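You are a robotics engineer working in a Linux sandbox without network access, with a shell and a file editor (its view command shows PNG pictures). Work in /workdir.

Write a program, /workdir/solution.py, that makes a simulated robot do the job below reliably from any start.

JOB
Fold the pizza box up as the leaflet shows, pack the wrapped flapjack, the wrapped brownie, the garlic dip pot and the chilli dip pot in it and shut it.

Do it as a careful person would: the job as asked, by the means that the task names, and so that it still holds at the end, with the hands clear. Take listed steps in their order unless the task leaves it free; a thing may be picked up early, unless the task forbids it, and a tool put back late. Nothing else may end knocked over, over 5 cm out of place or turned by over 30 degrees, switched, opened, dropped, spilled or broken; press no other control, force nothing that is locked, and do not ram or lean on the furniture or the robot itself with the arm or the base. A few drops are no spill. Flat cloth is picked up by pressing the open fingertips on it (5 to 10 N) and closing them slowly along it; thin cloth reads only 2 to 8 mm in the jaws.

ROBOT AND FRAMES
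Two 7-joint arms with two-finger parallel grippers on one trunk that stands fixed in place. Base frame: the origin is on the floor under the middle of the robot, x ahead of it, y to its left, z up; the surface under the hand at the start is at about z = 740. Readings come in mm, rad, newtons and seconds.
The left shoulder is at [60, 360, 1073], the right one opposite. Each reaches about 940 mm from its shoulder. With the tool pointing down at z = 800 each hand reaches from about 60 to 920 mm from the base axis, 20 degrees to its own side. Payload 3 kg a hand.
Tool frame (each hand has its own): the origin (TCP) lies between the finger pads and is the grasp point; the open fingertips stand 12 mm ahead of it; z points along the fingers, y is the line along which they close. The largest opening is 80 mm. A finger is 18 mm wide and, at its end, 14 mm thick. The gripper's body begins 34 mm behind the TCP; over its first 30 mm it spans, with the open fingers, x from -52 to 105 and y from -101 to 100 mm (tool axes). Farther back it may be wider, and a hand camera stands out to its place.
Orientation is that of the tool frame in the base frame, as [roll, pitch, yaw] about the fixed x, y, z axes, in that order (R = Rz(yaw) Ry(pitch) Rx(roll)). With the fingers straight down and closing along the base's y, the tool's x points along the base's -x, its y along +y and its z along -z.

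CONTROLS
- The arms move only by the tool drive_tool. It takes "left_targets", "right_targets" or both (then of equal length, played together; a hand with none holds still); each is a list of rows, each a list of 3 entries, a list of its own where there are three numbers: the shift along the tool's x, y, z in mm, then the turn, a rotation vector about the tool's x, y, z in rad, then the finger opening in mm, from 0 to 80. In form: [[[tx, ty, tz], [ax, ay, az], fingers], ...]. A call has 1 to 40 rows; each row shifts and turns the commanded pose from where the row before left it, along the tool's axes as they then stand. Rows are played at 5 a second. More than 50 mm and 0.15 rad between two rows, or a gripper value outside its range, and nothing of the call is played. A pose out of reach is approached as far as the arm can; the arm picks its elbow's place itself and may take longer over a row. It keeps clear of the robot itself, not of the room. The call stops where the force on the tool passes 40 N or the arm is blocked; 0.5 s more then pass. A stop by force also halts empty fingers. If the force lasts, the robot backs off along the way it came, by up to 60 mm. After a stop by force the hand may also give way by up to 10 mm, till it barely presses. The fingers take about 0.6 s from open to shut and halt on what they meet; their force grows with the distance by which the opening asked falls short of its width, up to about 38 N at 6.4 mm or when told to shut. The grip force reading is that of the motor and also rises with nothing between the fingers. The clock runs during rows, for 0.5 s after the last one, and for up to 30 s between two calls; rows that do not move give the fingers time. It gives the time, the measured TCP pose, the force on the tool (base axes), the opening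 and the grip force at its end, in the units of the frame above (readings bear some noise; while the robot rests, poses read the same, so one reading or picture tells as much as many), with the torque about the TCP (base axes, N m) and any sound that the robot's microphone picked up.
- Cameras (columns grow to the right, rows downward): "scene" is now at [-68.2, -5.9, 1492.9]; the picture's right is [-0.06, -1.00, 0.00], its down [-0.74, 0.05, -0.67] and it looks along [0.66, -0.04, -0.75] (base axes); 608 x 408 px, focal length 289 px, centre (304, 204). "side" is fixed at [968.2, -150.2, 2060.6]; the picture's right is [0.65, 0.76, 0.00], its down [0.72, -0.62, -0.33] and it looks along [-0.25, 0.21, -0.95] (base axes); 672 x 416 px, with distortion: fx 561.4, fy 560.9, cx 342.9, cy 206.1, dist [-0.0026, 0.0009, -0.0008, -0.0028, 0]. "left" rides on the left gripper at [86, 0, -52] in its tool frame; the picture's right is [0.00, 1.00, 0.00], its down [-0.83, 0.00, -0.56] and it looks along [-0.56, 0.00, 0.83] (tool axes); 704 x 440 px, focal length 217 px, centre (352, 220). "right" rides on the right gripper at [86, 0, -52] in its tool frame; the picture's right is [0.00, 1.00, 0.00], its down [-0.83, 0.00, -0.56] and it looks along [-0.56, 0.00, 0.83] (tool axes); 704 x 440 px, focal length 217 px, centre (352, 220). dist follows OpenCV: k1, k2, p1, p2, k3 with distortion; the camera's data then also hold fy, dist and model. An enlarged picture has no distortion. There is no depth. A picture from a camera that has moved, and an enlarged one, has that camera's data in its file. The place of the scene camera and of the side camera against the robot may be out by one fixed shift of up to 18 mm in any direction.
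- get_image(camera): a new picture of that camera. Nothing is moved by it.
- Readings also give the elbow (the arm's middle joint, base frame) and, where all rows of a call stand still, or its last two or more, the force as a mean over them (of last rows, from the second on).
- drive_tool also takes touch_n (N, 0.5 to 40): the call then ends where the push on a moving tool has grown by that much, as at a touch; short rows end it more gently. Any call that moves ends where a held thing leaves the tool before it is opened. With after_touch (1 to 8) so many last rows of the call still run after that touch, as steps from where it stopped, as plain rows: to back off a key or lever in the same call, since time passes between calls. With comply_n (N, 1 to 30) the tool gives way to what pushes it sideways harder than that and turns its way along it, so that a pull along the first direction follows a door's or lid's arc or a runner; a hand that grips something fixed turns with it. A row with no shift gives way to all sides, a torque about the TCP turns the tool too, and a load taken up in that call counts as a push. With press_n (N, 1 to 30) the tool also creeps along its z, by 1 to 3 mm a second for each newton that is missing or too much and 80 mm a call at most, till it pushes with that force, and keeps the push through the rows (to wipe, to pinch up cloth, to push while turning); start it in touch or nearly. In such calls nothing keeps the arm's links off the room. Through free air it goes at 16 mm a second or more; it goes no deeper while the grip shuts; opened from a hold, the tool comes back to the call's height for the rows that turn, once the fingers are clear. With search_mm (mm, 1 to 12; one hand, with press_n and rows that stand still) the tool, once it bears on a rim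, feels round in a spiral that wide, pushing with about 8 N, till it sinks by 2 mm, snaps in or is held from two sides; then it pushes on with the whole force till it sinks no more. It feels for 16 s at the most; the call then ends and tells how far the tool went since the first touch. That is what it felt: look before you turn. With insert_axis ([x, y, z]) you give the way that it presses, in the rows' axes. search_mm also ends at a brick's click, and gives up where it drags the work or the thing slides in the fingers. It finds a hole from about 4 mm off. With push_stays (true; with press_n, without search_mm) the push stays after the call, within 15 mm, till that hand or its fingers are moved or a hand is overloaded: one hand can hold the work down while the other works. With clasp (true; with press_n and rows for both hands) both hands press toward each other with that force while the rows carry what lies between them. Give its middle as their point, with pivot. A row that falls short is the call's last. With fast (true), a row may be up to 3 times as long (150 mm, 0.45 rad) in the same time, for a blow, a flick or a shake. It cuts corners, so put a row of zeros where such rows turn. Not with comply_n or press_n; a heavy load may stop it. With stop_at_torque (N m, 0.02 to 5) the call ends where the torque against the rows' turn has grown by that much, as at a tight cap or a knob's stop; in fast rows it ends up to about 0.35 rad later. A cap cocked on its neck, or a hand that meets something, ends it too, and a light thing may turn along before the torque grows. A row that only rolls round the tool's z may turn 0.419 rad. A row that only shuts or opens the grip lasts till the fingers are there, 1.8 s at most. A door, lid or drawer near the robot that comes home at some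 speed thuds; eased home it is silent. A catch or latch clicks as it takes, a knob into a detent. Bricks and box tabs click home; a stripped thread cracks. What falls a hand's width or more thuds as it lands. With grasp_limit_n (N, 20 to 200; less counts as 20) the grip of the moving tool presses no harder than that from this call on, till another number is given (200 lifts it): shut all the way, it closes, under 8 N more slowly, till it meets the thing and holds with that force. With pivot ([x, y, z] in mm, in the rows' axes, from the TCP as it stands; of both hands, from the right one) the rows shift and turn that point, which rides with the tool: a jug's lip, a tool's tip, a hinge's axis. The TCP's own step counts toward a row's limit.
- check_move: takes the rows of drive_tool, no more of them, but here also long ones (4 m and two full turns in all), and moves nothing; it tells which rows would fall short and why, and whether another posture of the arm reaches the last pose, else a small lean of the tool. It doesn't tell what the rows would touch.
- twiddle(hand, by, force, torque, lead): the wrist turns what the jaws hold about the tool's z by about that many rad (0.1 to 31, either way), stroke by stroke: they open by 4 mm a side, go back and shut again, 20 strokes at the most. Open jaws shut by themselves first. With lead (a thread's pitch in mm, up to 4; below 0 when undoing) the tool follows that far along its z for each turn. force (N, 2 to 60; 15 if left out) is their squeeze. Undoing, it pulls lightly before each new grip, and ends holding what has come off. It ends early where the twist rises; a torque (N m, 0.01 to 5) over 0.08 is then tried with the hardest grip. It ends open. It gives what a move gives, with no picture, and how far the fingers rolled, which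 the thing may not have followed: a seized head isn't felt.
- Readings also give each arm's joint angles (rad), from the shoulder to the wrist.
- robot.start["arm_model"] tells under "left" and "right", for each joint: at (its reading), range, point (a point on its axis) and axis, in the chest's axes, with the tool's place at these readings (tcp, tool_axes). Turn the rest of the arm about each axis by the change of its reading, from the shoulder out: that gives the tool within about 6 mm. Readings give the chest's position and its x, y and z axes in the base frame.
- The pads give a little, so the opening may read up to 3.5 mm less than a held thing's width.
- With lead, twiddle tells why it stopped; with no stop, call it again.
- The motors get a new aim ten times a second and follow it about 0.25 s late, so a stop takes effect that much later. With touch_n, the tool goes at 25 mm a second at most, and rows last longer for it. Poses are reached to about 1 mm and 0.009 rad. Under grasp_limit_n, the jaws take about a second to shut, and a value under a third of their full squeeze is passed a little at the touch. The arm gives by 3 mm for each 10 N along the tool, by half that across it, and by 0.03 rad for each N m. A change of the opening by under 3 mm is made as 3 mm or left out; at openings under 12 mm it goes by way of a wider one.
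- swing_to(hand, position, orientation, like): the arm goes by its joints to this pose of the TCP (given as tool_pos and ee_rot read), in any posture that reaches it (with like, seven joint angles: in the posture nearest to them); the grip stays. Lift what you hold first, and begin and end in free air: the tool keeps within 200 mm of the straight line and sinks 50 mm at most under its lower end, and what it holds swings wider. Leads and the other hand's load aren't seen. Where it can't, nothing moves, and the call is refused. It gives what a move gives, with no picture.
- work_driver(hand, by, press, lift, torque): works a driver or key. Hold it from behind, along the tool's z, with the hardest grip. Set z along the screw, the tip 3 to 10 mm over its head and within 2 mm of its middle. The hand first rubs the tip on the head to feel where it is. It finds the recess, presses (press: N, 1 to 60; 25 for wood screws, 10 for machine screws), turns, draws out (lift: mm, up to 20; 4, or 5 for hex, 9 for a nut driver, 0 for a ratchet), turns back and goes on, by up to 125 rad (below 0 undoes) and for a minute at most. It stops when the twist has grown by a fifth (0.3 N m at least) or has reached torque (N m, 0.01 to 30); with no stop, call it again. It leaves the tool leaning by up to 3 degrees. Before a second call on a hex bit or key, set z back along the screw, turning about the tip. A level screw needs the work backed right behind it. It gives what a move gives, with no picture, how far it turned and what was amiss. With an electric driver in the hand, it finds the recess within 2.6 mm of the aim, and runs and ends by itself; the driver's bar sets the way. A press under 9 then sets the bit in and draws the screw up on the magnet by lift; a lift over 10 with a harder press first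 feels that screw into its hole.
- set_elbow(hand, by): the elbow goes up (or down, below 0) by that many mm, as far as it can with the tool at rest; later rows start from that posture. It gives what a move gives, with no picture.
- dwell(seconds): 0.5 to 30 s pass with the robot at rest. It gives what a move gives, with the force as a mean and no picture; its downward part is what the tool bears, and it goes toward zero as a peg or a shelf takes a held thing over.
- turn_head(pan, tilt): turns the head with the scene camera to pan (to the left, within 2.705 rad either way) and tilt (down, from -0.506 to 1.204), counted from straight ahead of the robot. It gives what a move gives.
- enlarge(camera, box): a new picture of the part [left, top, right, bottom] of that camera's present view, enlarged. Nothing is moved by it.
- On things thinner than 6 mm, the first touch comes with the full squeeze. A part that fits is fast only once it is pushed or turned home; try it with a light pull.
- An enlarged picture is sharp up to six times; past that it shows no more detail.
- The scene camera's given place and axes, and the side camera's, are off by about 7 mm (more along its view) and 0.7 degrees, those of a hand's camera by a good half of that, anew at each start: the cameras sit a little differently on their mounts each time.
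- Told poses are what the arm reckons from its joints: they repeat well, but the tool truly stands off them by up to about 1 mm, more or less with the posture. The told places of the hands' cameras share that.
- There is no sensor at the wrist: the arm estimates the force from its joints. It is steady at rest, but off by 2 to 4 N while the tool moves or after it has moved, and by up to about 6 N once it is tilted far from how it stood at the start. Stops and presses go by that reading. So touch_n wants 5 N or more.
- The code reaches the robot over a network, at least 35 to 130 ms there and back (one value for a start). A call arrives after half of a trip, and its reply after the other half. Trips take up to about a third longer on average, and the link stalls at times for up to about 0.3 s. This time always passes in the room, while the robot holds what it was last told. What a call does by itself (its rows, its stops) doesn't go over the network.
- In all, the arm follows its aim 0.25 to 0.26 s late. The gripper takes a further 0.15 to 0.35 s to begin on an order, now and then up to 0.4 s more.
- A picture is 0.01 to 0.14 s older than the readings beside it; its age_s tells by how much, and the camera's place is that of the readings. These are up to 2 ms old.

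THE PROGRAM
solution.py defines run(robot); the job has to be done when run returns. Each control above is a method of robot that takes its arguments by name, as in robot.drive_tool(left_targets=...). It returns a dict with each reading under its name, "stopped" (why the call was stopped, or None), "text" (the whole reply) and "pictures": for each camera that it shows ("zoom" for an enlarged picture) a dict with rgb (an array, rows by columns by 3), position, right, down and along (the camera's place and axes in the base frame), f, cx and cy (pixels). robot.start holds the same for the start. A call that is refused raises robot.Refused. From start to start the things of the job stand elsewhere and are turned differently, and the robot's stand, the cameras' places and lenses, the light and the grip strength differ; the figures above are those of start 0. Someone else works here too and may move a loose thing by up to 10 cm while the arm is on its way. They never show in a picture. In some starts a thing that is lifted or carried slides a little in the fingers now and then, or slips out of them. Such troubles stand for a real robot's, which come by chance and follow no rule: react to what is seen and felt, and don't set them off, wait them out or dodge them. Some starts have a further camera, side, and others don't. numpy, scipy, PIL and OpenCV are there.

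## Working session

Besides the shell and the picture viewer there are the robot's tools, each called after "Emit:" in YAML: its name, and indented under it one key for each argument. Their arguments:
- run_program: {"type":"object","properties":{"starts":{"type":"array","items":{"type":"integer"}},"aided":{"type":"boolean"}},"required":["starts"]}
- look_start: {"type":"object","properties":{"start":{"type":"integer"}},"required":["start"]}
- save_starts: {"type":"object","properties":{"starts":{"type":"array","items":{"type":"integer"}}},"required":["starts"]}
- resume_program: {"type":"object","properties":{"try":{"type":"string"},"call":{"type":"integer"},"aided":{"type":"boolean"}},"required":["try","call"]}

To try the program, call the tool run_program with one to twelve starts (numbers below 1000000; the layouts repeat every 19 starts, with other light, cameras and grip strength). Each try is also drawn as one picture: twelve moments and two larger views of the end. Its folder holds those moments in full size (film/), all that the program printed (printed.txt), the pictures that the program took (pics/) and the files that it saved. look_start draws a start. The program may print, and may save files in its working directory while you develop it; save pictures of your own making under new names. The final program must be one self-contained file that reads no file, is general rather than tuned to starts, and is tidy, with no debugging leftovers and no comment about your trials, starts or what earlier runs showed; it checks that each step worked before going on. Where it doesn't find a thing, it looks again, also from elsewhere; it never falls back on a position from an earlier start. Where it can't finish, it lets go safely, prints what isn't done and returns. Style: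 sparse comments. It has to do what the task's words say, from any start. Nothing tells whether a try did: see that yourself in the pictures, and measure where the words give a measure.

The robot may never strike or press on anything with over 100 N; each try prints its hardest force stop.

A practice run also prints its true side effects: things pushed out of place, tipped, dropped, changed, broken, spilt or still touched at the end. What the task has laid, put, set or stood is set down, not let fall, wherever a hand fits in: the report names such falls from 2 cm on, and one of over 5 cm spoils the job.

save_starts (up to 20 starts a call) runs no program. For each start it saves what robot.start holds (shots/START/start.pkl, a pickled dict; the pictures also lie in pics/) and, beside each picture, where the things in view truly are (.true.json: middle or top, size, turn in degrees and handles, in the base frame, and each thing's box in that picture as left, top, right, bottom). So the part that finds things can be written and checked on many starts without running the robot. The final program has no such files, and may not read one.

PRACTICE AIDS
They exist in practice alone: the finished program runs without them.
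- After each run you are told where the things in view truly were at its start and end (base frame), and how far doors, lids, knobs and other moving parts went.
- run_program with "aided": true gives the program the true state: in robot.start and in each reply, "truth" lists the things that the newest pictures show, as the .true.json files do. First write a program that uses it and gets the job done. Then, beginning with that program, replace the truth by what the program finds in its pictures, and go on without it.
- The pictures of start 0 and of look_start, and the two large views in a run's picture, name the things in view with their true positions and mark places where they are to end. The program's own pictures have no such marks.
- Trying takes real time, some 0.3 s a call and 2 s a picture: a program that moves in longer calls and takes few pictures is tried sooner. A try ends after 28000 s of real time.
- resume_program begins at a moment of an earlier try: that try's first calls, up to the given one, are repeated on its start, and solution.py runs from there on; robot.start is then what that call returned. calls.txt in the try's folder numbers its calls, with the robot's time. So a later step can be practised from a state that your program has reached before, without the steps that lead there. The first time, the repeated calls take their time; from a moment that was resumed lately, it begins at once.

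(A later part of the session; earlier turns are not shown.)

```bash
cd /workdir; ls; wc -l *.py
```

```text
L
L2
dev.py
e1.py
e2.py
e3.py
e4.py
e5.py
e6.py
e7.py
e8.py
e9.py
fake.py
feas.py
geom.py
head.py
jc.py
kin.py
lay.py
lib0.py
lib1.py
mk.sh
mont.py
ops1.py
ops2.py
ops3.py
ops4.py
ov.py
pics
rect.py
runs
shots
solution.py
start0
summ.py
topmap.py
v
   33 dev.py
   22 e1.py
   15 e2.py
   10 e3.py
    8 e4.py
    6 e5.py
   12 e6.py
   20 e7.py
    9 e8.py
   12 e9.py
   83 fake.py
   34 feas.py
   17 geom.py
    5 head.py
    9 jc.py
   30 kin.py
   32 lay.py
   62 lib0.py
  120 lib1.py
   11 mont.py
   73 ops1.py
   81 ops2.py
   22 ops3.py
   45 ops4.py
   11 ov.py
   17 rect.py
  285 solution.py
   10 summ.py
   15 topmap.py
 1109 total
```

```bash
cd /workdir; cat head.py lib1.py ops2.py
```

```text
_LOG=open('log.txt','w'); _JL=open('joints.txt','w')
def print(*a):
    _LOG.write(' '.join(str(x) for x in a)+'\n'); _LOG.flush()
def jlog(n,r):
    if 'left_joint angles' in r: _JL.write(' '.join(map(str,[n,*r['left_joint angles'],*r['right_joint angles'],r['left_opening'],r['right_opening']]))+'\n'); _JL.flush()
import numpy as np, cv2
from scipy.spatial.transform import Rotation as Rot
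from PIL import Image
np.set_printoptions(precision=1,suppress=True,linewidth=200)
A=np.array
def rv(v): return Rot.from_rotvec(np.asarray(v,float)).as_matrix()
def rvec(R): return Rot.from_matrix(R).as_rotvec()
def Rx(d): return rv([np.radians(d),0,0])
def Ry(d): return rv([0,np.radians(d),0])
def Rz(d): return rv([0,0,np.radians(d)])
def sin(d): return np.sin(np.radians(d))
def cos(d): return np.cos(np.radians(d))
def unit(v): v=np.asarray(v,float); return v/np.linalg.norm(v)
def wrap(d): return (d+180)%360-180
DOWN=np.diag([-1.,1,-1])
HANDS=('left','right'); OTHER={'left':'right','right':'left'}
TIP=(0,0,12)
def T(head,lean=0,toward=None):
    R=Rz(head+180)@DOWN
    if toward is None: toward=head
    return Rz(toward)@Ry(lean)@Rz(-toward)@R
def project(c,P):
    d=np.asarray(P,float)-c['position']; z=d@c['along']
    return np.stack([c['cx']+c['f']*(d@c['right'])/z,c['cy']+c['f']*(d@c['down'])/z],-1)
class Frame:
    def __init__(s,o,yaw): s.o=A(o,float); s.yaw=yaw; s.R=Rz(yaw)
    def pt(s,p): return s.o+np.asarray(p,float)@s.R.T
    def loc(s,P): return (np.asarray(P,float)-s.o)@s.R
    def sub(s,x,y,yaw=0): return Frame(s.pt((x,y,0)),s.yaw+yaw)
    def __call__(s,p,R,g=None,at=TIP):
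        R=s.R@R
        return (s.pt(p)-R@A(at,float),R,g)
STILL=[(None,None,None)]
class Bot:
    def __init__(s,robot):
        s.robot=robot; s.r=robot.start; s.cmd={}; s.grip={}; s.n=0; s.F=Frame((0,0,0),0)
        for h in HANDS:
            s.cmd[h]=s.pose(h); s.grip[h]=float(np.clip(round(s.r[h+'_opening']),0,80))
    def pose(s,h): return A(s.r[h+'_tool_pos'],float),Rot.from_euler('xyz',s.r[h+'_ee_rot']).as_matrix()
    def point(s,h,at=TIP): p,R=s.pose(h); return p+R@A(at,float)
    def force(s,h): return A(s.r.get(h+'_mean force',s.r[h+'_ft_force']))
    def rows(s,h,way,step,turn):
        p,R=s.cmd[h]; g=s.grip[h]; out=[]
        for q,Q,g2 in way:
            q=p if q is None else q; Q=R if Q is None else Q; g=g if g2 is None else g2
            v=rvec(R.T@Q); n=max(1,int(np.ceil(max(np.linalg.norm(q-p)/step,np.linalg.norm(v)/turn)-1e-6)))
            out+=[[((R@rv(v*i/n)).T@(q-p)/n).tolist(),(v/n).tolist(),float(g)] for i in range(n)]
            p,R=q,Q
        return out,(p,R),g
    def go(s,ways,step=45,turn=.145,log=None,**kw):
        rows={};end={}
        for h,w in ways.items(): rows[h],end[h],s.grip[h]=s.rows(h,w,step,turn)
        n=max(len(v) for v in rows.values())
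        for h in rows: rows[h]+=[[[0,0,0],[0,0,0],float(s.grip[h])]]*(n-len(rows[h]))
        for i in range(0,n,40):
            s.n+=1; s.r=s.robot.drive_tool(**{h+'_targets':v[i:i+40] for h,v in rows.items()},**kw)
            jlog(s.n,s.r)
            if s.r['stopped']: break
        for h in rows:
            s.cmd[h]=s.pose(h) if s.r['stopped'] or 'press_n' in kw or 'comply_n' in kw else end[h]
        extra=[l for l in s.r['text'].split('\n') if not l.startswith(('t:','left_','right_','chest','head','left joints','right joints','stops so far'))]
        if log is not None or extra or s.r['stopped']:
            print(f"[{s.n} {s.r['t']}]",log or '',*[f"{h[0]} {s.F.loc(s.point(h))} e{(s.pose(h)[0]-end[h][0])@s.F.R} F{s.force(h)@s.F.R} o{s.r[h+'_opening']:.0f}" for h in rows],*[f"({h[0]} F{s.force(h)@s.F.R})" for h in HANDS if h not in rows and np.linalg.norm(s.force(h))>7],(s.r['stopped'] or '')[:90],extra or '',angles(s))
        if any('out of reach' in e for e in extra): raise RuntimeError(str(extra))
        return s.r['stopped']
    def wait(s,t): s.n+=1; s.r=s.robot.dwell(seconds=t)
    def pic(s,cam,name=None):
        s.n+=1; r=s.robot.get_image(camera=cam); p=r['pictures'][cam]; s.r['truth']=r.get('truth')
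        if name: Image.fromarray(p['rgb']).save(name+'.png')
        return p
    def zoom(s,cam,box,name=None):
        s.n+=1; r=s.robot.enlarge(camera=cam,box=[float(b) for b in box]); p=r['pictures']['zoom']; s.r['truth']=r.get('truth')
        if name: Image.fromarray(p['rgb']).save(name+'.png')
        return p
    def press(s,h,n=26):
        p,R=s.cmd[h]; z=s.F.o[2]+3-(p+R@TIP)[2]
        s.go({h:[(p+[0,0,z+3],R,None)]+[(p+[0,0,z-k],R,None) for k in np.linspace(-1,n/2.4,int(n/5)+2)]+STILL*2},step=5,log='press')
        for _ in range(3):
            lack=n-s.force(h)[2]
            if abs(lack)<3.5 or 'FAKE' in globals(): break
            s.go({h:[(s.cmd[h][0]-[0,0,np.clip(lack/2.3,-4,4)],R,None)]+STILL*2},log='press')
    def rise(s,hands,z):
        way={}
        for h in hands:
            p,R=s.cmd[h]; up=max(0,z-(p+R@TIP)[2])
            way[h]=[(p+[0,0,up*.4],R,None),(p+[0,0,up],R,None)]
        s.go(way)
        for h in hands:
            if np.linalg.norm(s.pose(h)[0]-s.cmd[h][0])>2: print('resync',h,s.pose(h)[0]-s.cmd[h][0]); s.cmd[h]=s.pose(h)
    def turnway(s,h,goal):
        """waypoints to the goal, turning the way the wrist can go"""
        (p,R),(q,Q,g)=s.cmd[h],goal; mid=115 if h=='left' else 245
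        a,b=[mid+wrap(np.degrees(np.arctan2(-M[0,1],M[1,1]))+180-mid) for M in(R,Q)]
        if abs(a-b)<120: return [goal]
        return [((p+q)/2,T((a+b)/2),g),goal]
SH={'left side':'Ls','right side':'Rs','left front ear':'Lfe','right front ear':'Rfe','left back ear':'Lbe','right back ear':'Rbe','front wall':'Fw','wall top':'Top','inner wall':'In','back wall':'Bw','lid':'Lid','left lid wing':'Lw','right lid wing':'Rw','lid flap':'Fl'}
LAST={}
def angles(b,all=False):
    o=[]
    for t in b.r.get('truth') or []:
        k=SH.get(t['name'][10:])
        if k and (abs(t['now']-LAST.get(k,0))>.7 or all): o.append(f"{k}={t['now']}"); LAST[k]=t['now']
        if t['name']=='pizza box':
            v=(*t['centre'],t['yaw'],t['tilt'])
            if all or np.abs(A(v)-LAST.get('box',0)).max()>1.5: o.append(str(v)); LAST['box']=A(v)
    return ' '.join(o)
def true_box(b):
    if 'FAKE' in globals() and 'box' in LAST and b.n: return b.F
    t=[t for t in b.r['truth'] if t['name']=='pizza box'][0]
    b.F=Frame((*t['centre'][:2],740),t['yaw']); LAST.setdefault('box',A((*t['centre'],t['yaw'],t['tilt'])))
    return b.F
def view(b,name,cam='side',at=(0,0,20),size=200):
    c=CAMS.get(cam) or b.pic(cam)
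    if cam=='side': CAMS[cam]=c
    P=b.F.pt(at); u,v=project(c,P); w=c['f']*size/((P-c['position'])@c['along']); H,Wd=c['rgb'].shape[:2]
    b.zoom(cam,[max(0,u-w),max(0,v-w*.62),min(Wd,u+w),min(H,v+w*.62)],name)
CAMS={}
def near(b,name,cam,at,size):
    c=b.pic(cam); P=b.F.pt(at); u,v=project(c,P); w=c['f']*size/((P-c['position'])@c['along']); H,Wd=c['rgb'].shape[:2]
    b.zoom(cam,[max(0,u-w),max(0,v-w*.62),min(Wd,u+w),min(H,v+w*.62)],name)
FINGER=A([[x*(8.7+.04*k),y*(14+.22*k),12-k] for x in(1,-1) for y in(1,-1) for k in range(0,46,3)])
def part(b,name): return ([t['now'] for t in b.r['truth'] if t['name']=='pizza box '+name] or [None])[0]
def travel(b,goals,z=75):
    """lift, cross over, and come down on the goals"""
    b.rise(list(goals),740+z); way={}
    for h,(p,R,g) in goals.items():
        top=p+[0,0,max(0,740+z-(p+R@TIP)[2])]
        way[h]=b.turnway(h,(top,R,g))+[(p,R,g)]
    b.go(way)
def hold(b,h,goal,others={},n=20,z=75):
    travel(b,{h:goal,**others},z); b.press(h,n); return true_box(b)
def prise(b,F,worker,w,m,N,top,da=3.5):
    at=(-8.5,40*m,12); R0=T(10*m); d=N/2.6
    P=lambda x,z:F((x,0,z),R0,80,at)
    b.go({worker:[P(w+6,4),P(w+5,-2),P(w,-2),P(w-d,-2)]+STILL},step=5,log='push')
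    for _ in range(4):
        lack=N-(b.force(worker)@F.R)[0]
        if lack<2 or 'FAKE' in globals(): break
        d+=min(4,lack/1.7)
        b.go({worker:[P(w-d,-2)]+STILL*2},log=f'push {d:.1f}')
    b.go({worker:[P((w-d)*cos(a),(w-.6*d)*sin(a)) for a in np.arange(da,top+.1,da)]},log='lift')
    return d
def fold(b,crease,worker,w,m,holdat,top,hold_s=4):
    """crease: x, y, heading in the box frame"""
    holder=OTHER[worker]; at=(-8.5,40*m,12); R0=T(10*m); R1=Ry(20)@R0
    F=b.F.sub(*crease)
    F=hold(b,holder,F((holdat,0,8),T(180,18),0),{worker:F((w+12,0,12),R0,80,at)}).sub(*crease)
    P=lambda a,r,R=R0,dz=0:F((r*cos(a),0,r*sin(a)+dz),R,80,at)
    d=prise(b,F,worker,w,m,20,35)
    b.go({worker:[P(25,w),P(15,w+6),P(0,w+6,dz=3)]},step=12,log='off')
    r=w-7; d*=.7
    way=[P(0,w+1,dz=-1),P(0,w-d/2,dz=-1),P(0,w-d,dz=-1)]+[P(a,w-d,dz=-1) for a in (6,12,18)]+[P(a,w-e,Ry(k)@R0,dz) for a,k,e,dz in((26,2,d,-3),(34,6,d*.8,-5),(43,11,5,-6),(52,16,4,-6))]+[P(a,r,R1) for a in np.linspace(62,top,7)]
    b.go({worker:way},log='over')
    while top<170 and 'FAKE' not in globals():
        top+=4; b.go({worker:[P(top,r,R1)]+STILL*2},log=f'more {top}')
        if np.linalg.norm(b.force(worker))>19: break
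    b.wait(hold_s); print(angles(b))
    b.go({worker:[P(a,r,R1) for a in np.linspace(top-15,65,4)]+[F((r+5,0,w),R1,80,at)]},log='back')
def ear(b,F,worker,e,top=160,hold=4):
    """F: origin at the foot of the ear's crease, x outward; the ear points along e*y"""
    R=T(90*e,20); H=(FINGER-TIP)@R.T; H=H[H[:,2]<24]
    def P(a,gap=0):
        d=A([-sin(a),e*cos(a)]); n=A([cos(a),e*sin(a)]); off=-(H[:,:2]@n).min()+1.4+gap
        return F((*(A([6,0])+33*d+off*n),16),R,0)
    travel(b,{worker:P(-15,8)},65)
    b.go({worker:[P(a) for a in np.linspace(-15,top,10)]},log='ear'); b.wait(hold); print(angles(b))
    b.go({worker:[P(top-20),P(top-45),P(top-70,3)]},log='back')
def carry(b,h,goal,side=1,Y=0,head=90):
    """pinch a side wall and slide the box to the goal"""
    F=true_box(b); W=lambda F,g,z=16,x=91.5:F((side*x,Y,z),T(head),g)
    travel(b,{h:W(F,40,x=95)},80)
    b.go({h:[W(F,0,x=93)]+STILL*2},log='pinch')
    turn=wrap(goal.yaw-F.yaw); k=int(abs(turn)/8)+2
    b.go({h:[W(Frame(F.o+(goal.o-F.o)*u,F.yaw+turn*u),0) for u in np.linspace(0,1,k)]},step=25,log='carry')
    b.go({h:[W(goal,40)]+STILL*2},log='open'); b.F=goal; b.rise([h],740+80); true_box(b)
def sides(b):
    true_box(b)
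    fold(b,(91.5,-72,0),'left',39.3,-1,-116,140)
    fold(b,(-91.5,-72,180),'right',39.3,1,-116,140)
    b.rise(HANDS,880)
def ears(b):
    for worker,e in (('left',1),('right',-1)):
        F=true_box(b)
        F=hold(b,OTHER[worker],F((0,-45*e,8),T(-90*e,12),0),{worker:F((0,140*e,75),T(90*e,20),0)},12)
        ear(b,F.sub(91.5,93.3*e),worker,e); ear(b,F.sub(-91.5,93.3*e,180),worker,-e)
def roll(b,h='right'):
    F=true_box(b).sub(20,-96.5,90); R=T(90); s=np.sign((R@[0,1,0])[0])
    def P(v,z,lean=25,g=0,back=0): return F((v,0,z),Ry(-lean)@R,g,(0,s*(g/2+back),12))
    travel(b,{h:P(-50,62,20,back=14)},100)
    b.go({h:[P(v,z,back=14) for v,z in((-20,62),(0,66),(14,66),(28,58))]},step=10,log='up'); view(b,'v2')
    for v,z,lean in((28,44,25),(32,33,20),(27,24,14),(19,17,7),(12,14,3)):
        b.go({h:[P(v,z,lean,(v+1.5)/cos(lean))]+STILL},step=6,log='down')
    b.go({h:[F((3.4,0,14),R,0)]+STILL*3},log='pinch'); print(b.r['right_finger_force'])
    b.go({h:[F((3.4,0,14),R,30)]+STILL*3},log='open')
    b.go({h:[F((3.4,0,50),R,30),P(-40,100,15)]},log='off'); view(b,'v3')
def drag(b,h,to,at=(0,0),head=0,n=12):
    F=b.F; R=T(head)
    travel(b,{h:F((*at,8),R,0)},75); b.press(h,n)
    p,Q=b.cmd[h]; d=A([*to,740])-F.o
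    b.go({h:[(p+d,Q,0)]},step=6,log='drag')
    b.rise([h],740+75); b.F=Frame(F.o+d,F.yaw); true_box(b); print(b.F.o,b.F.yaw)
```

```bash
cd /workdir; cat ops3.py ops4.py e6.py e7.py e8.py e9.py; cat mk.sh L L2
```

```text
def pitch(b,h,side,Y,hingeY,deg,hold=3,head=90):
    F=true_box(b); s=np.sign(hingeY)
    def W(a,g,x=91.5,dz=0):
        M=Rx(-s*a); c=A([0,hingeY,0]); return F(c+M@(A([side*x,Y,14])-c)+[0,0,dz],M@T(head),g)
    travel(b,{h:W(0,40,95)},80)
    b.go({h:[W(0,0,93)]+STILL*2},log='pinch')
    b.go({h:[W(0,0)]+[W(a,0,dz=-1) for a in np.linspace(0,deg,int(deg/5)+1)[1:]]},log='pitch'); b.wait(hold); view(b,'v0',size=300); print(angles(b,True))
    b.go({h:[W(a,0) for a in np.linspace(deg,0,int(deg/6)+1)[1:]]},log='back')
    b.go({h:[W(0,40)]+STILL*2},log='open'); b.rise([h],740+80); true_box(b)
def front(b,h='right'):
    w=83.5; F=true_box(b); at=(-8.7,0,12); E=F.sub(-20,-96.5,-90); R0=T(0,10)
    E=hold(b,OTHER[h],F((30,62,8),T(90,18),0),{h:E((w+12,0,12),R0,0,at)},18).sub(-20,-96.5,-90)
    Q=lambda x,z:E((x,0,z),R0,0,at)
    a0=part(b,'front wall')
    if a0<4: return
    b.go({h:[Q(w+3,3),Q(w-4,3)]},step=6,log='touch')
    for a in (30,45,60,75): b.go({h:[Q(w*cos(k)-4,w*sin(k)-16) for k in (a-7.5,a)]},step=8,log=f'up {a}')
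    for x,z in((0,68),(-12,68),(-25,65),(-34,55),(-40,42),(-44,34),(-44,27),(-42,22)):
        b.go({h:[Q(x,z)]},step=8,log=f'over {x} {z}')
        if np.linalg.norm(b.force(h))>14: break
    b.wait(3); view(b,'v1')
    b.go({h:[Q(-44,35),Q(-38,60),Q(-25,80),Q(0,100)]},step=15,log='back')
class Panel(Frame):
    """the lid, addressed by the coordinates it has in the flat blank"""
    def __init__(s,F,wall,lid):
        s.R=F.R@Rx(wall+lid); s.o=F.pt(A([0,96.5,1.4])+Rx(wall)@[0,39.1,0])-s.R@[0,135.6,1.4]
def slide(b,h,goal,X=0,head=0):
    """pinch the front wall and slide the box to the goal"""
    F=true_box(b); W=lambda F,g:F((X,-93.1,16),T(head),g)
    travel(b,{h:W(F,40)},80); b.go({h:[W(F,0)]+STILL*2},log='pinch')
    turn=wrap(goal.yaw-F.yaw); k=int(abs(turn)/8)+2
    b.go({h:[W(Frame(F.o+(goal.o-F.o)*u,F.yaw+turn*u),0) for u in np.linspace(0,1,k)]},step=25,log='carry'); b.F=goal
def backwall(b,h,head=0,top=90):
    F=b.F; c=A([0,96.5,0])
    def W(a,g=0,dz=0): M=Rx(-a); return F(c+M@(A([0,-93.1,16])-c)+[0,0,dz],M@T(head),g)
    b.go({h:[W(a,dz=1.4*sin(a)-1) for a in np.linspace(0,top,13)[1:]]},log='pitch'); b.wait(3); print(angles(b))
    b.go({h:[W(a) for a in np.linspace(top,0,13)[1:]]},log='back')
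    b.go({h:[W(0,40)]+STILL},log='open'); b.rise([h],740+90)
def lidframe(b):
    if 'FAKE' in globals(): return Panel(b.F,50,0)
    true_box(b); return Panel(b.F,LAST['Bw'],LAST.get('Lid',0))
def edge(L,X,Y,g,head=0): return L((X,Y,1.4),Rx(-90)@T(head),g)
def wing(b,L,e,h='right',top=160,rho=15,Y=270):
    R=T(-90,rho,90-90*e); at=(0,-40*e,12)
    P=lambda x,z:L((e*(86.5+x),Y,1.4+z),R,80,at)
    E=lambda a,d:P(31.5*cos(a)-8*sin(rho)-d*cos(rho),31.5*sin(a)-8*cos(rho)+d*sin(rho))
    Q=lambda a,r=25:P(r*cos(a)+1.4*sin(a),r*sin(a)-1.4*cos(a))
    b.go({h:b.turnway(h,P(50,70))+[E(0,-8)]},log='near')
    b.go({h:[E(0,0),E(0,3)]+STILL},step=4,log='touch')
    for A0 in((8,16,24),(34,46,58,70)): b.go({h:[E(a,3) for a in A0]},log=f'wing {A0[-1]}')
    for A0 in((90,105,120),(135,150),(top,)): b.go({h:[Q(a) for a in A0]},log=f'wing {A0[-1]}')
    b.wait(4); print(angles(b))
    b.go({h:[Q(top-25),Q(top-50),Q(top-75,27),P(15,45),P(15,80)]},log='back')
def wings(b,h='left',head=0):
    L=lidframe(b); p,R=b.cmd[h]
    b.go({h:[(p+[0,0,230],R,50)]+b.turnway(h,edge(L,50,400,50,head))})
    for e in (1,-1):
        b.go({h:[edge(L,50*e,370,50,head),edge(L,50*e,305,50,head)]}); b.go({h:[edge(L,50*e,305,0,head)]+STILL},log='pinch')
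        wing(b,L,e); view(b,f'v{e+1}',at=(0,150,100),size=220)
        b.go({h:[edge(L,50*e,305,50,head)]+STILL},log='open'); L=lidframe(b)
def flap(b,h='left',head=0,top=112):
    L=lidframe(b); c=A([0,318.3,1.4])
    def W(a,g=0,r=12): M=Rx(a); return L(c+M@[0,r,0],M@Rx(-90)@T(head),g)
    b.go({h:[W(0,50)]}); b.go({h:[W(0)]+STILL},log='pinch')
    b.go({h:[W(a) for a in np.linspace(0,top,15)[1:]]},log='flap'); b.wait(4); print(angles(b))
    b.go({h:[W(a) for a in np.linspace(top,66,7)[1:]]},log='back')
    b.go({h:[W(66,24)]+STILL+[W(66,24,60)]},log='off')
def run(robot):
    b=Bot(robot); true_box(b)
    drag(b,'left',(560,160)); sides(b); print('== sides done',b.n)
    b.go({'right':[(A([480,-200,900.]),T(270),0)]})
    carry(b,'left',Frame((520,170,740),15))
    print('== turned',b.n)
    ears(b); print('== ears done',b.n)
    b.rise(HANDS,830)
    b.go({'right':[b.F((-20,-290,130),T(-90,10),0)]})
    pitch(b,'left',1,-30,-96.5,32)
    print('== pitched',b.n)
    front(b); print('== front up',b.n,angles(b,True))
def roll(b,h='right',X=-49):
    E=b.F.sub(X,-96.5,-90)
    def P(x,z,g=50,lean=0): return E((x,0,z),T(-90,lean,0),g,(0,g/2,12))
    travel(b,{h:P(80,60)},95)
    b.go({h:[P(x,z) for x,z in((62,58),(45,68),(30,77),(15,81))]},step=10,log='up')
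    for a in (20,40,55): b.go({h:[P(14-41*sin(k)+1.4*cos(k),40.5+41*cos(k)+1.4*sin(k),50,k/6) for k in(a-10,a)]},step=8,log=f'top {a}')
    b.go({h:[P(-31,55,50,12)]},step=6,log='slide')
    b.go({h:[P(-39.5,40,50,12)]},step=6,log='flat')
    for a in (15,30,45,55,65,75,85):
        x,z=-6.8-32.5*cos(a)-1.4*sin(a),40.5-32.5*sin(a)+1.4*cos(a)-np.interp(a,(55,75),(4,0)); lean=12*max(0,1-a/65)
        b.go({h:[P(x,z,(2.5-x+(3 if a<20 else 0))/cos(lean),lean)]},step=6,log=f'down {a}')
        if np.linalg.norm(b.force(h))>28: break
    b.go({h:[E((-3.4,0,9),T(-90),0)]+STILL*2},log='pinch'); print(b.r['right_finger_force'],b.r['right_opening'])
    b.go({h:[E((-3.4,0,9),T(-90),30)]+STILL*2},log='open')
    b.go({h:[E((-3.4,0,50),T(-90),30),E((90,0,130),T(-90),30)]},log='off'); view(b,'v1',at=(0,-60,20),size=150)
def run(robot):
    b=Bot(robot); true_box(b); h='right'
    if 'FAKE' in globals():
        b.F=Frame((523,172,740),15); travel(b,{'left':b.F((30,62,4),T(90,18),0),'right':b.F((-20,-105,65),T(-90,10),0)})
    roll(b); print(angles(b,True))
def run(robot):
    b=Bot(robot); true_box(b); h='right'; E=b.F.sub(-48,-96.5,-90)
    P=lambda x,z,lean=0,g=0:E((x,0,z),T(-90,lean,0),g,(0,0,4))
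    b.rise(['left'],800); b.go({'left':[b.F((30,220,100),T(90,18),80)]})
    for lean in (4,8,12,16,20):
        b.go({h:[P(-3.4,21.5-lean*.08,-lean)]+STILL*2},log=f'roll {lean}'); print(b.r['right_finger_force'],b.r['right_opening'],b.r['right_ft_torque'])
        if part(b,'wall top')>84: break
    b.go({h:[P(-3.4,20,-lean,30)]+STILL},log='open')
    b.go({h:[P(-3.4,60,0,30),P(90,130,0,30)]},log='off'); b.wait(3); print(angles(b,True))
import os
GOAL=eval(os.environ.get('GOAL','(450,100,0)')) if 'FAKE' in globals() else (450,100,0)
HEAD=int(os.environ.get('HEAD','180')) if 'FAKE' in globals() else 180
def run(robot):
    b=Bot(robot); true_box(b)
    if 'FAKE' in globals():
        b.F=Frame((520,175,740),15); b.go({'left':[b.F((30,220,100),T(90,18),80)],'right':[b.F((-48,-186,120),T(180),30)]})
    b.go({'right':[(A([430,-280,950.]),T(250),80)]})
    slide(b,'left',Frame((*GOAL[:2],740),GOAL[2]),head=HEAD); backwall(b,'left',HEAD); print('== back wall',b.n)
    wings(b,head=HEAD); print('== wings',b.n)
    b.go({'right':[(A([430,-280,950.]),T(270),80)]})
    flap(b,head=HEAD); print('== flap',b.n,angles(b,True)); view(b,'v3',at=(0,150,100),size=220)
#!/bin/bash
cat "$@" > solution.py
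#!/bin/bash
d=$(ls -d runs/* | tail -1); cut -c1-${1:-190} $d/log.txt
#!/bin/bash
./L ${1:-220} | sed -E 's/ e\[[^]]*\]//g; s/\((l|r) F\[[^]]*\]\)//; s/ +/ /g; s/\[ /[/g' | grep -v -E '\] press|^resync|^$'
```

```bash
cd /workdir; cat fake.py kin.py lay.py; ls runs | tail -15; ls runs/043_start7 runs/043_start7/film; tail -12 runs/043_start7/calls.txt | cut -c1-200
```

```text
"""kinematic dry run of solution.py: reach, joint margins, hand-hand and hand-table clearance"""
import sys,pickle,json,glob,os,copy
exec(open('lib0.py').read()); exec(open('kin.py').read())
from scipy.spatial import cKDTree
def boxpts(lo,hi,d=8):
    ax=[np.linspace(l,h,max(2,int((h-l)/d)+1)) for l,h in zip(lo,hi)]
    G=np.stack(np.meshgrid(*ax,indexing='ij'),-1); m=np.zeros(G.shape[:3],bool)
    m[[0,-1]]=True;m[:,[0,-1]]=True;m[:,:,[0,-1]]=True
    return G[m]
def cyl(c,a,r,l0,l1,d=10):
    a=unit(a);u=unit(np.cross(a,[.3,.5,.8]));v=np.cross(a,u);o=[]
    for l in np.linspace(l0,l1,int(abs(l1-l0)/d)+2):
        for t in np.linspace(0,6.283,int(6.283*r/d),endpoint=False): o.append(c+a*l+r*(u*np.cos(t)+v*np.sin(t)))
    return A(o)
BODY=np.vstack([boxpts((-20,-101,-44),(20,100,-34)),boxpts((-27,-103,-105),(27,100,-44)),boxpts((-52,-15,-76),(-30,15,-38)),
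   boxpts((-14,-15,-14),(14,15,14),5)@Ry(-34).T+A([92,0,-62]),boxpts((30,-6,-92),(85,6,-66)),cyl(A([0,0,0.]),[0,0,1],44,-105,-160)])
def fingers(g):
    o=[]
    for z,th,w in ((12,14,8.7),(6,14.5,9),(0,15.5,9),(-6,17,9),(-13,19,9.5),(-20,22,10),(-27,24,10.5),(-34,26,10.5)):
        for s in(1,-1):
            for y in np.linspace(0,th,4):
                for x in(-w,0,w):o.append([x,s*(g/2+y),z])
    return A(o)
def armpts(arm,q):
    p,R,P,X=arm.fk(q);z=R[:,2];w=P[5];t=p-207*z;e=P[3];f=X[4]*np.sign(X[4]@(w-e));y=-X[5] if arm.h=='left' else X[5]
    o=[(t+z*l,46) for l in(-45,-20,5,30,55)]+[(w+(t-w)*.5,50)]+[(w+y*l,50) for l in(-5,25,55,82)]
    o+=[(w+y*85-f*l,36) for l in(40,75,110,145)]+[(w+y*50-f*180,45)]+[(w-f*l,58) for l in(215,250,290,330)]
    return o+[(e+X[3]*l,62) for l in(-60,0,60)]
class Fake:
    class Refused(Exception): pass
    def __init__(s,n,quiet=False):
        s.start=pickle.load(open(f'shots/{n}/start.pkl','rb'));T={}
        for f in glob.glob(f'shots/{n}/pics/*.true.json'):
            for t in json.load(open(f))['things']: T[t['name']]=t
        s.start['truth']=list(T.values()); s.t=0; s.n=0; s.quiet=quiet; s.issues=[]
        s.arm={h:Arm(s.start,h) for h in('left','right')}; s.q={h:A(s.start[h+'_joint angles']) for h in s.arm}
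        for h,v in zip(s.arm,os.environ.get('SW','0,0').split(',')): s.q[h]=s.arm[h].swivel(s.q[h],float(v))
        s.low=np.full(4,999.)
        s.cmd={h:s.arm[h].fk(s.q[h])[:2] for h in s.arm}; s.g={h:80 for h in s.arm}
    def reply(s,**k):
        r={'stopped':None,'text':'','t':round(s.t,1),'pictures':{},'truth':[dict(t,now=50) if 'now' in t else t for t in s.start['truth']]}
        for h in s.arm:
            p,R=s.cmd[h]; r[h+'_tool_pos']=p.tolist(); r[h+'_ee_rot']=Rot.from_matrix(R).as_euler('xyz').tolist(); r[h+'_ft_force']=[0,0,0]; r[h+'_opening']=s.g[h]; r[h+'_joint angles']=s.q[h].tolist(); r[h+'_finger_force']=0; r[h+'_ft_torque']=[0,0,0]
        r.update(k); return r
    def clear(s):
        H={};S={}
        for h in s.arm:
            p,R=s.cmd[h]; H[h]=np.vstack([BODY,fingers(s.g[h])])@R.T+p; S[h]=armpts(s.arm[h],s.q[h])
        K={h:cKDTree(H[h]) for h in H}
        hh=K['left'].query(H['right'],distance_upper_bound=150)[0].min()
        ha=min(K[a].query(c)[0]-r for a,b in(('left','right'),('right','left')) for c,r in S[b])
        aa=min(np.linalg.norm(c-d)-r-u for c,r in S['left'] for d,u in S['right'])
        tb=min(min(H[h][:len(BODY),2].min(),min(c[2]-r for c,r in S[h])) for h in H)-740
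        return A([min(hh,150),ha,aa,tb])
    def drive_tool(s,left_targets=None,right_targets=None,**kw):
        rows={h:v for h,v in(('left',left_targets),('right',right_targets)) if v}; n=len(list(rows.values())[0]); s.n+=1
        assert 1<=n<=40
        we={h:0 for h in rows};wm={h:(9,0) for h in rows};c=np.full(4,999.)
        for i in range(n):
            for h in rows:
                d,a,g=rows[h][i]; p,R=s.cmd[h]; assert np.linalg.norm(d)<=50 and np.linalg.norm(a)<=(.419 if abs(a[0])+abs(a[1])+np.linalg.norm(d)<1e-9 else .15) and 0<=g<=80
                s.cmd[h]=(p+R@A(d),R@rv(a)); s.g[h]=g
                s.q[h],e,m=s.arm[h].ik(*s.cmd[h],s.q[h],12); we[h]=max(we[h],e); q=s.q[h]
                wm[h]=min(wm[h],(m,1+np.argmin(np.minimum(q-s.arm[h].lo,s.arm[h].hi-q))))
            if i%2==0 or i==n-1: c=np.minimum(c,s.clear())
        s.t+=n*.2+.6; s.low=np.minimum(s.low,c)
        bad=max(we.values())>2 or c[0]<15 or c[1]<10 or c[2]<5 or c[3]<4 or min(m[0] for m in wm.values())<.08
        f=sys._getframe(1); ls=[]
        while f and f.f_code.co_filename=='solution.py': ls.append(f'{f.f_code.co_name}:{f.f_lineno}'); f=f.f_back
        msg=f"{'!!' if bad else '  '} call {s.n} {'<'.join(ls[1:4])} "+' '.join(f"{h[0]}: err {we[h]:.0f} j{wm[h][1]} {wm[h][0]:.2f}" for h in rows)+f' hh,ha,aa,table {c.round(0)}'
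        if bad: s.issues.append(msg)
        if (bad and s.quiet<2) or not s.quiet: sys.stdout.write(msg+'\n')
        return s.reply()
    def swing_to(s,hand,position,orientation,like=None):
        s.n+=1; s.t+=3; s.cmd[hand]=(A(position),Rot.from_euler('xyz',orientation).as_matrix()); s.q[hand],e,m=s.arm[hand].ik(*s.cmd[hand],A(like),40); assert e<2; return s.reply()
    def dwell(s,seconds): s.t+=seconds; return s.reply()
    def turn_head(s,**k): return s.reply()
    def get_image(s,camera): return s.reply(pictures={camera:s.start['pictures'][camera]})
    def enlarge(s,camera,box): return s.reply(pictures={'zoom':s.start['pictures'][camera]})
if __name__=='__main__':
    src=open('solution.py').read(); os.makedirs('/tmp/fk',exist_ok=True)
    for n in sys.argv[1].split(','):
        os.chdir('/workdir'); f=Fake(int(n),quiet=len(sys.argv)<3); os.chdir('/tmp/fk'); G={'FAKE':True}; exec(compile(src,'solution.py','exec'),G); G['run'](f); print(n,'time',round(f.t),'calls',f.n,'low',f.low.round(),'issues',len(f.issues))
class Arm:
    def __init__(s,start,h):
        m=start['arm_model'][h]; C=A(start['chest axes']).T; o=A(start['chest position'])
        s.h=h; s.at=A(m['at']); s.lo,s.hi=A(m['range']).T
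        s.pt=A(m['point'])@C.T+o; s.ax=A([unit(a) for a in A(m['axis'])@C.T])
        s.p0=C@A(m['tcp'])+o; s.R0=Rot.from_matrix(C@A(m['tool_axes']).T).as_matrix()
        s.K=A([[[0,-a[2],a[1]],[a[2],0,-a[0]],[-a[1],a[0],0]] for a in s.ax]); s.K2=s.K@s.K
    def fk(s,q):
        R=np.eye(3); t=np.zeros(3); P=np.empty((7,3)); X=np.empty((7,3)); d=q-s.at
        E=np.eye(3)+np.sin(d)[:,None,None]*s.K+(1-np.cos(d))[:,None,None]*s.K2
        for i in range(7):
            P[i]=R@s.pt[i]+t; X[i]=R@s.ax[i]; R=R@E[i]; t=P[i]-R@s.pt[i]
        return R@s.p0+t,R@s.R0,P,X
    def ik(s,p,R,q,n=30):
        q=A(q,float); mid=(s.lo+s.hi)/2; half=(s.hi-s.lo)/2
        for k in range(n):
            p1,R1,P,X=s.fk(q); e=np.r_[(p-p1)/300,rvec(R@R1.T)]
            J=np.vstack([np.cross(X,p1-P).T/300,X.T]); Ji=J.T@np.linalg.inv(J@J.T+1e-4*np.eye(6))
            u=(q-mid)/half; g=-np.sign(u)*np.clip(abs(u)-.9,0,1)
            dq=Ji@e+(g-Ji@(J@g))*(k<n-4); q=np.clip(q+dq*min(1,.4/(abs(dq).max()+1e-9)),s.lo,s.hi)
            if np.linalg.norm(e)<3e-4: break
        p1,R1,P,X=s.fk(q)
        return q,np.linalg.norm(p-p1)+300*np.linalg.norm(rvec(R@R1.T)),np.minimum(q-s.lo,s.hi-q).min()
    def swivel(s,q,by):
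        """move along the arm's self-motion; positive turns joint 3 up"""
        p,R,_,_=s.fk(q)
        for _ in range(int(abs(by)/.05)):
            p1,_,P,X=s.fk(q); n=np.linalg.svd(np.vstack([np.cross(X,p1-P).T/300,X.T]))[2][-1]
            q=s.ik(p,R,q+n*np.sign(n[2]*by)*.05,5)[0]
        return q
import numpy as np, itertools
from scipy.optimize import differential_evolution as de
def rect(x,y,t,l,w):
    c,s=np.cos(t),np.sin(t); return np.array([[x+c*a-s*b,y+s*a+c*b] for a,b in((l/2,w/2),(-l/2,w/2),(-l/2,-w/2),(l/2,-w/2))])
def pd(p,R):
    c=R.mean(0);u=R[0]-R[1];v=R[0]-R[3];l,w=np.linalg.norm(u),np.linalg.norm(v)
    q=np.abs([(p-c)@u/l,(p-c)@v/w])-[l/2,w/2]; return np.linalg.norm(np.maximum(q,0))+min(q.max(),0)
def rr(P,Q):
    best=-1e9
    for R in(P,Q):
        for d in(R[0]-R[1],R[0]-R[3]):
            d=d/np.linalg.norm(d);a,b=P@d,Q@d;best=max(best,a.min()-b.max(),b.min()-a.max())
    return best
def dist(a,b):
    if a.ndim==1 and b.ndim==1: return np.linalg.norm(a-b)-53
    if a.ndim==1: return pd(a,b)-26.5
    if b.ndim==1: return pd(b,a)-26.5
    return rr(a,b)
def score(v,t0,t1):
    th=[t0,t1,v[8],v[9]];S=[];m=[]
    for i,(l,w) in enumerate(((100,42),(75,46),(53,53),(53,53))):
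        x,y=v[2*i:2*i+2];o=rect(x,y,th[i],l,w) if i<2 else np.array([x,y]);B=o if i<2 else rect(x,y,0,53,53)
        m+=[82-np.abs(B[:,0]).max(),B[:,1].min()+81,88-B[:,1].max()]+[dist(o,p) for p in S]
        for s in(1,-1):
            n=np.array([-np.sin(th[i]),np.cos(th[i])])*s
            F=rect(*(np.array([x,y])+n*(w/2+11.5)),th[i],20,23);G=rect(*(np.array([x,y])+n*(w/2+10.5)),th[i],19,21)
            m+=[90.1-np.abs(F[:,0]).max(),F[:,1].min()+88.3,91.9-F[:,1].max()]+[dist(G,p) for p in S]
        S.append(o)
    return -min(m)
for t0,t1 in itertools.product((0,np.pi/2),repeat=2):
    r=min((de(score,[(-60,60)]*8+[(-1.6,1.6)]*2,args=(t0,t1),seed=k,maxiter=130,popsize=8,tol=1e-3,polish=False) for k in range(2)),key=lambda r:r.fun)
    print(np.degrees([t0,t1]),round(-r.fun,1),r.x[:8].round(),np.degrees(r.x[8:]).round(),flush=True)
029_start13
030_start13
031_start13
032_start13
033_start7
034_start7
035_start7
036_start7
037_start7
038_start7
039_start7
040_start7
041_start7
042_start7
043_start7
runs/043_start7:
calls.txt
film
film.png
joints.txt
log.txt
pics
printed.txt
solution.py
v0.png
v2.png
v3.png

runs/043_start7/film:
00_201s.png
01_212s.png
02_212s.png
03_225s.png
04_238s.png
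05_251s.png
06_251s.png
07_265s.png
08_282s.png
09_298s.png
10_298s.png
11_302s.png
161 281.6 s dwell
162 283.2 s drive_tool
163 283.2 s enlarge
164 284.7 s drive_tool
165 287.9 s drive_tool
166 288.8 s drive_tool
167 290.4 s drive_tool
168 293.7 s drive_tool
169 298.3 s dwell
170 300.0 s drive_tool
171 301.6 s drive_tool
172 301.6 s enlarge
```

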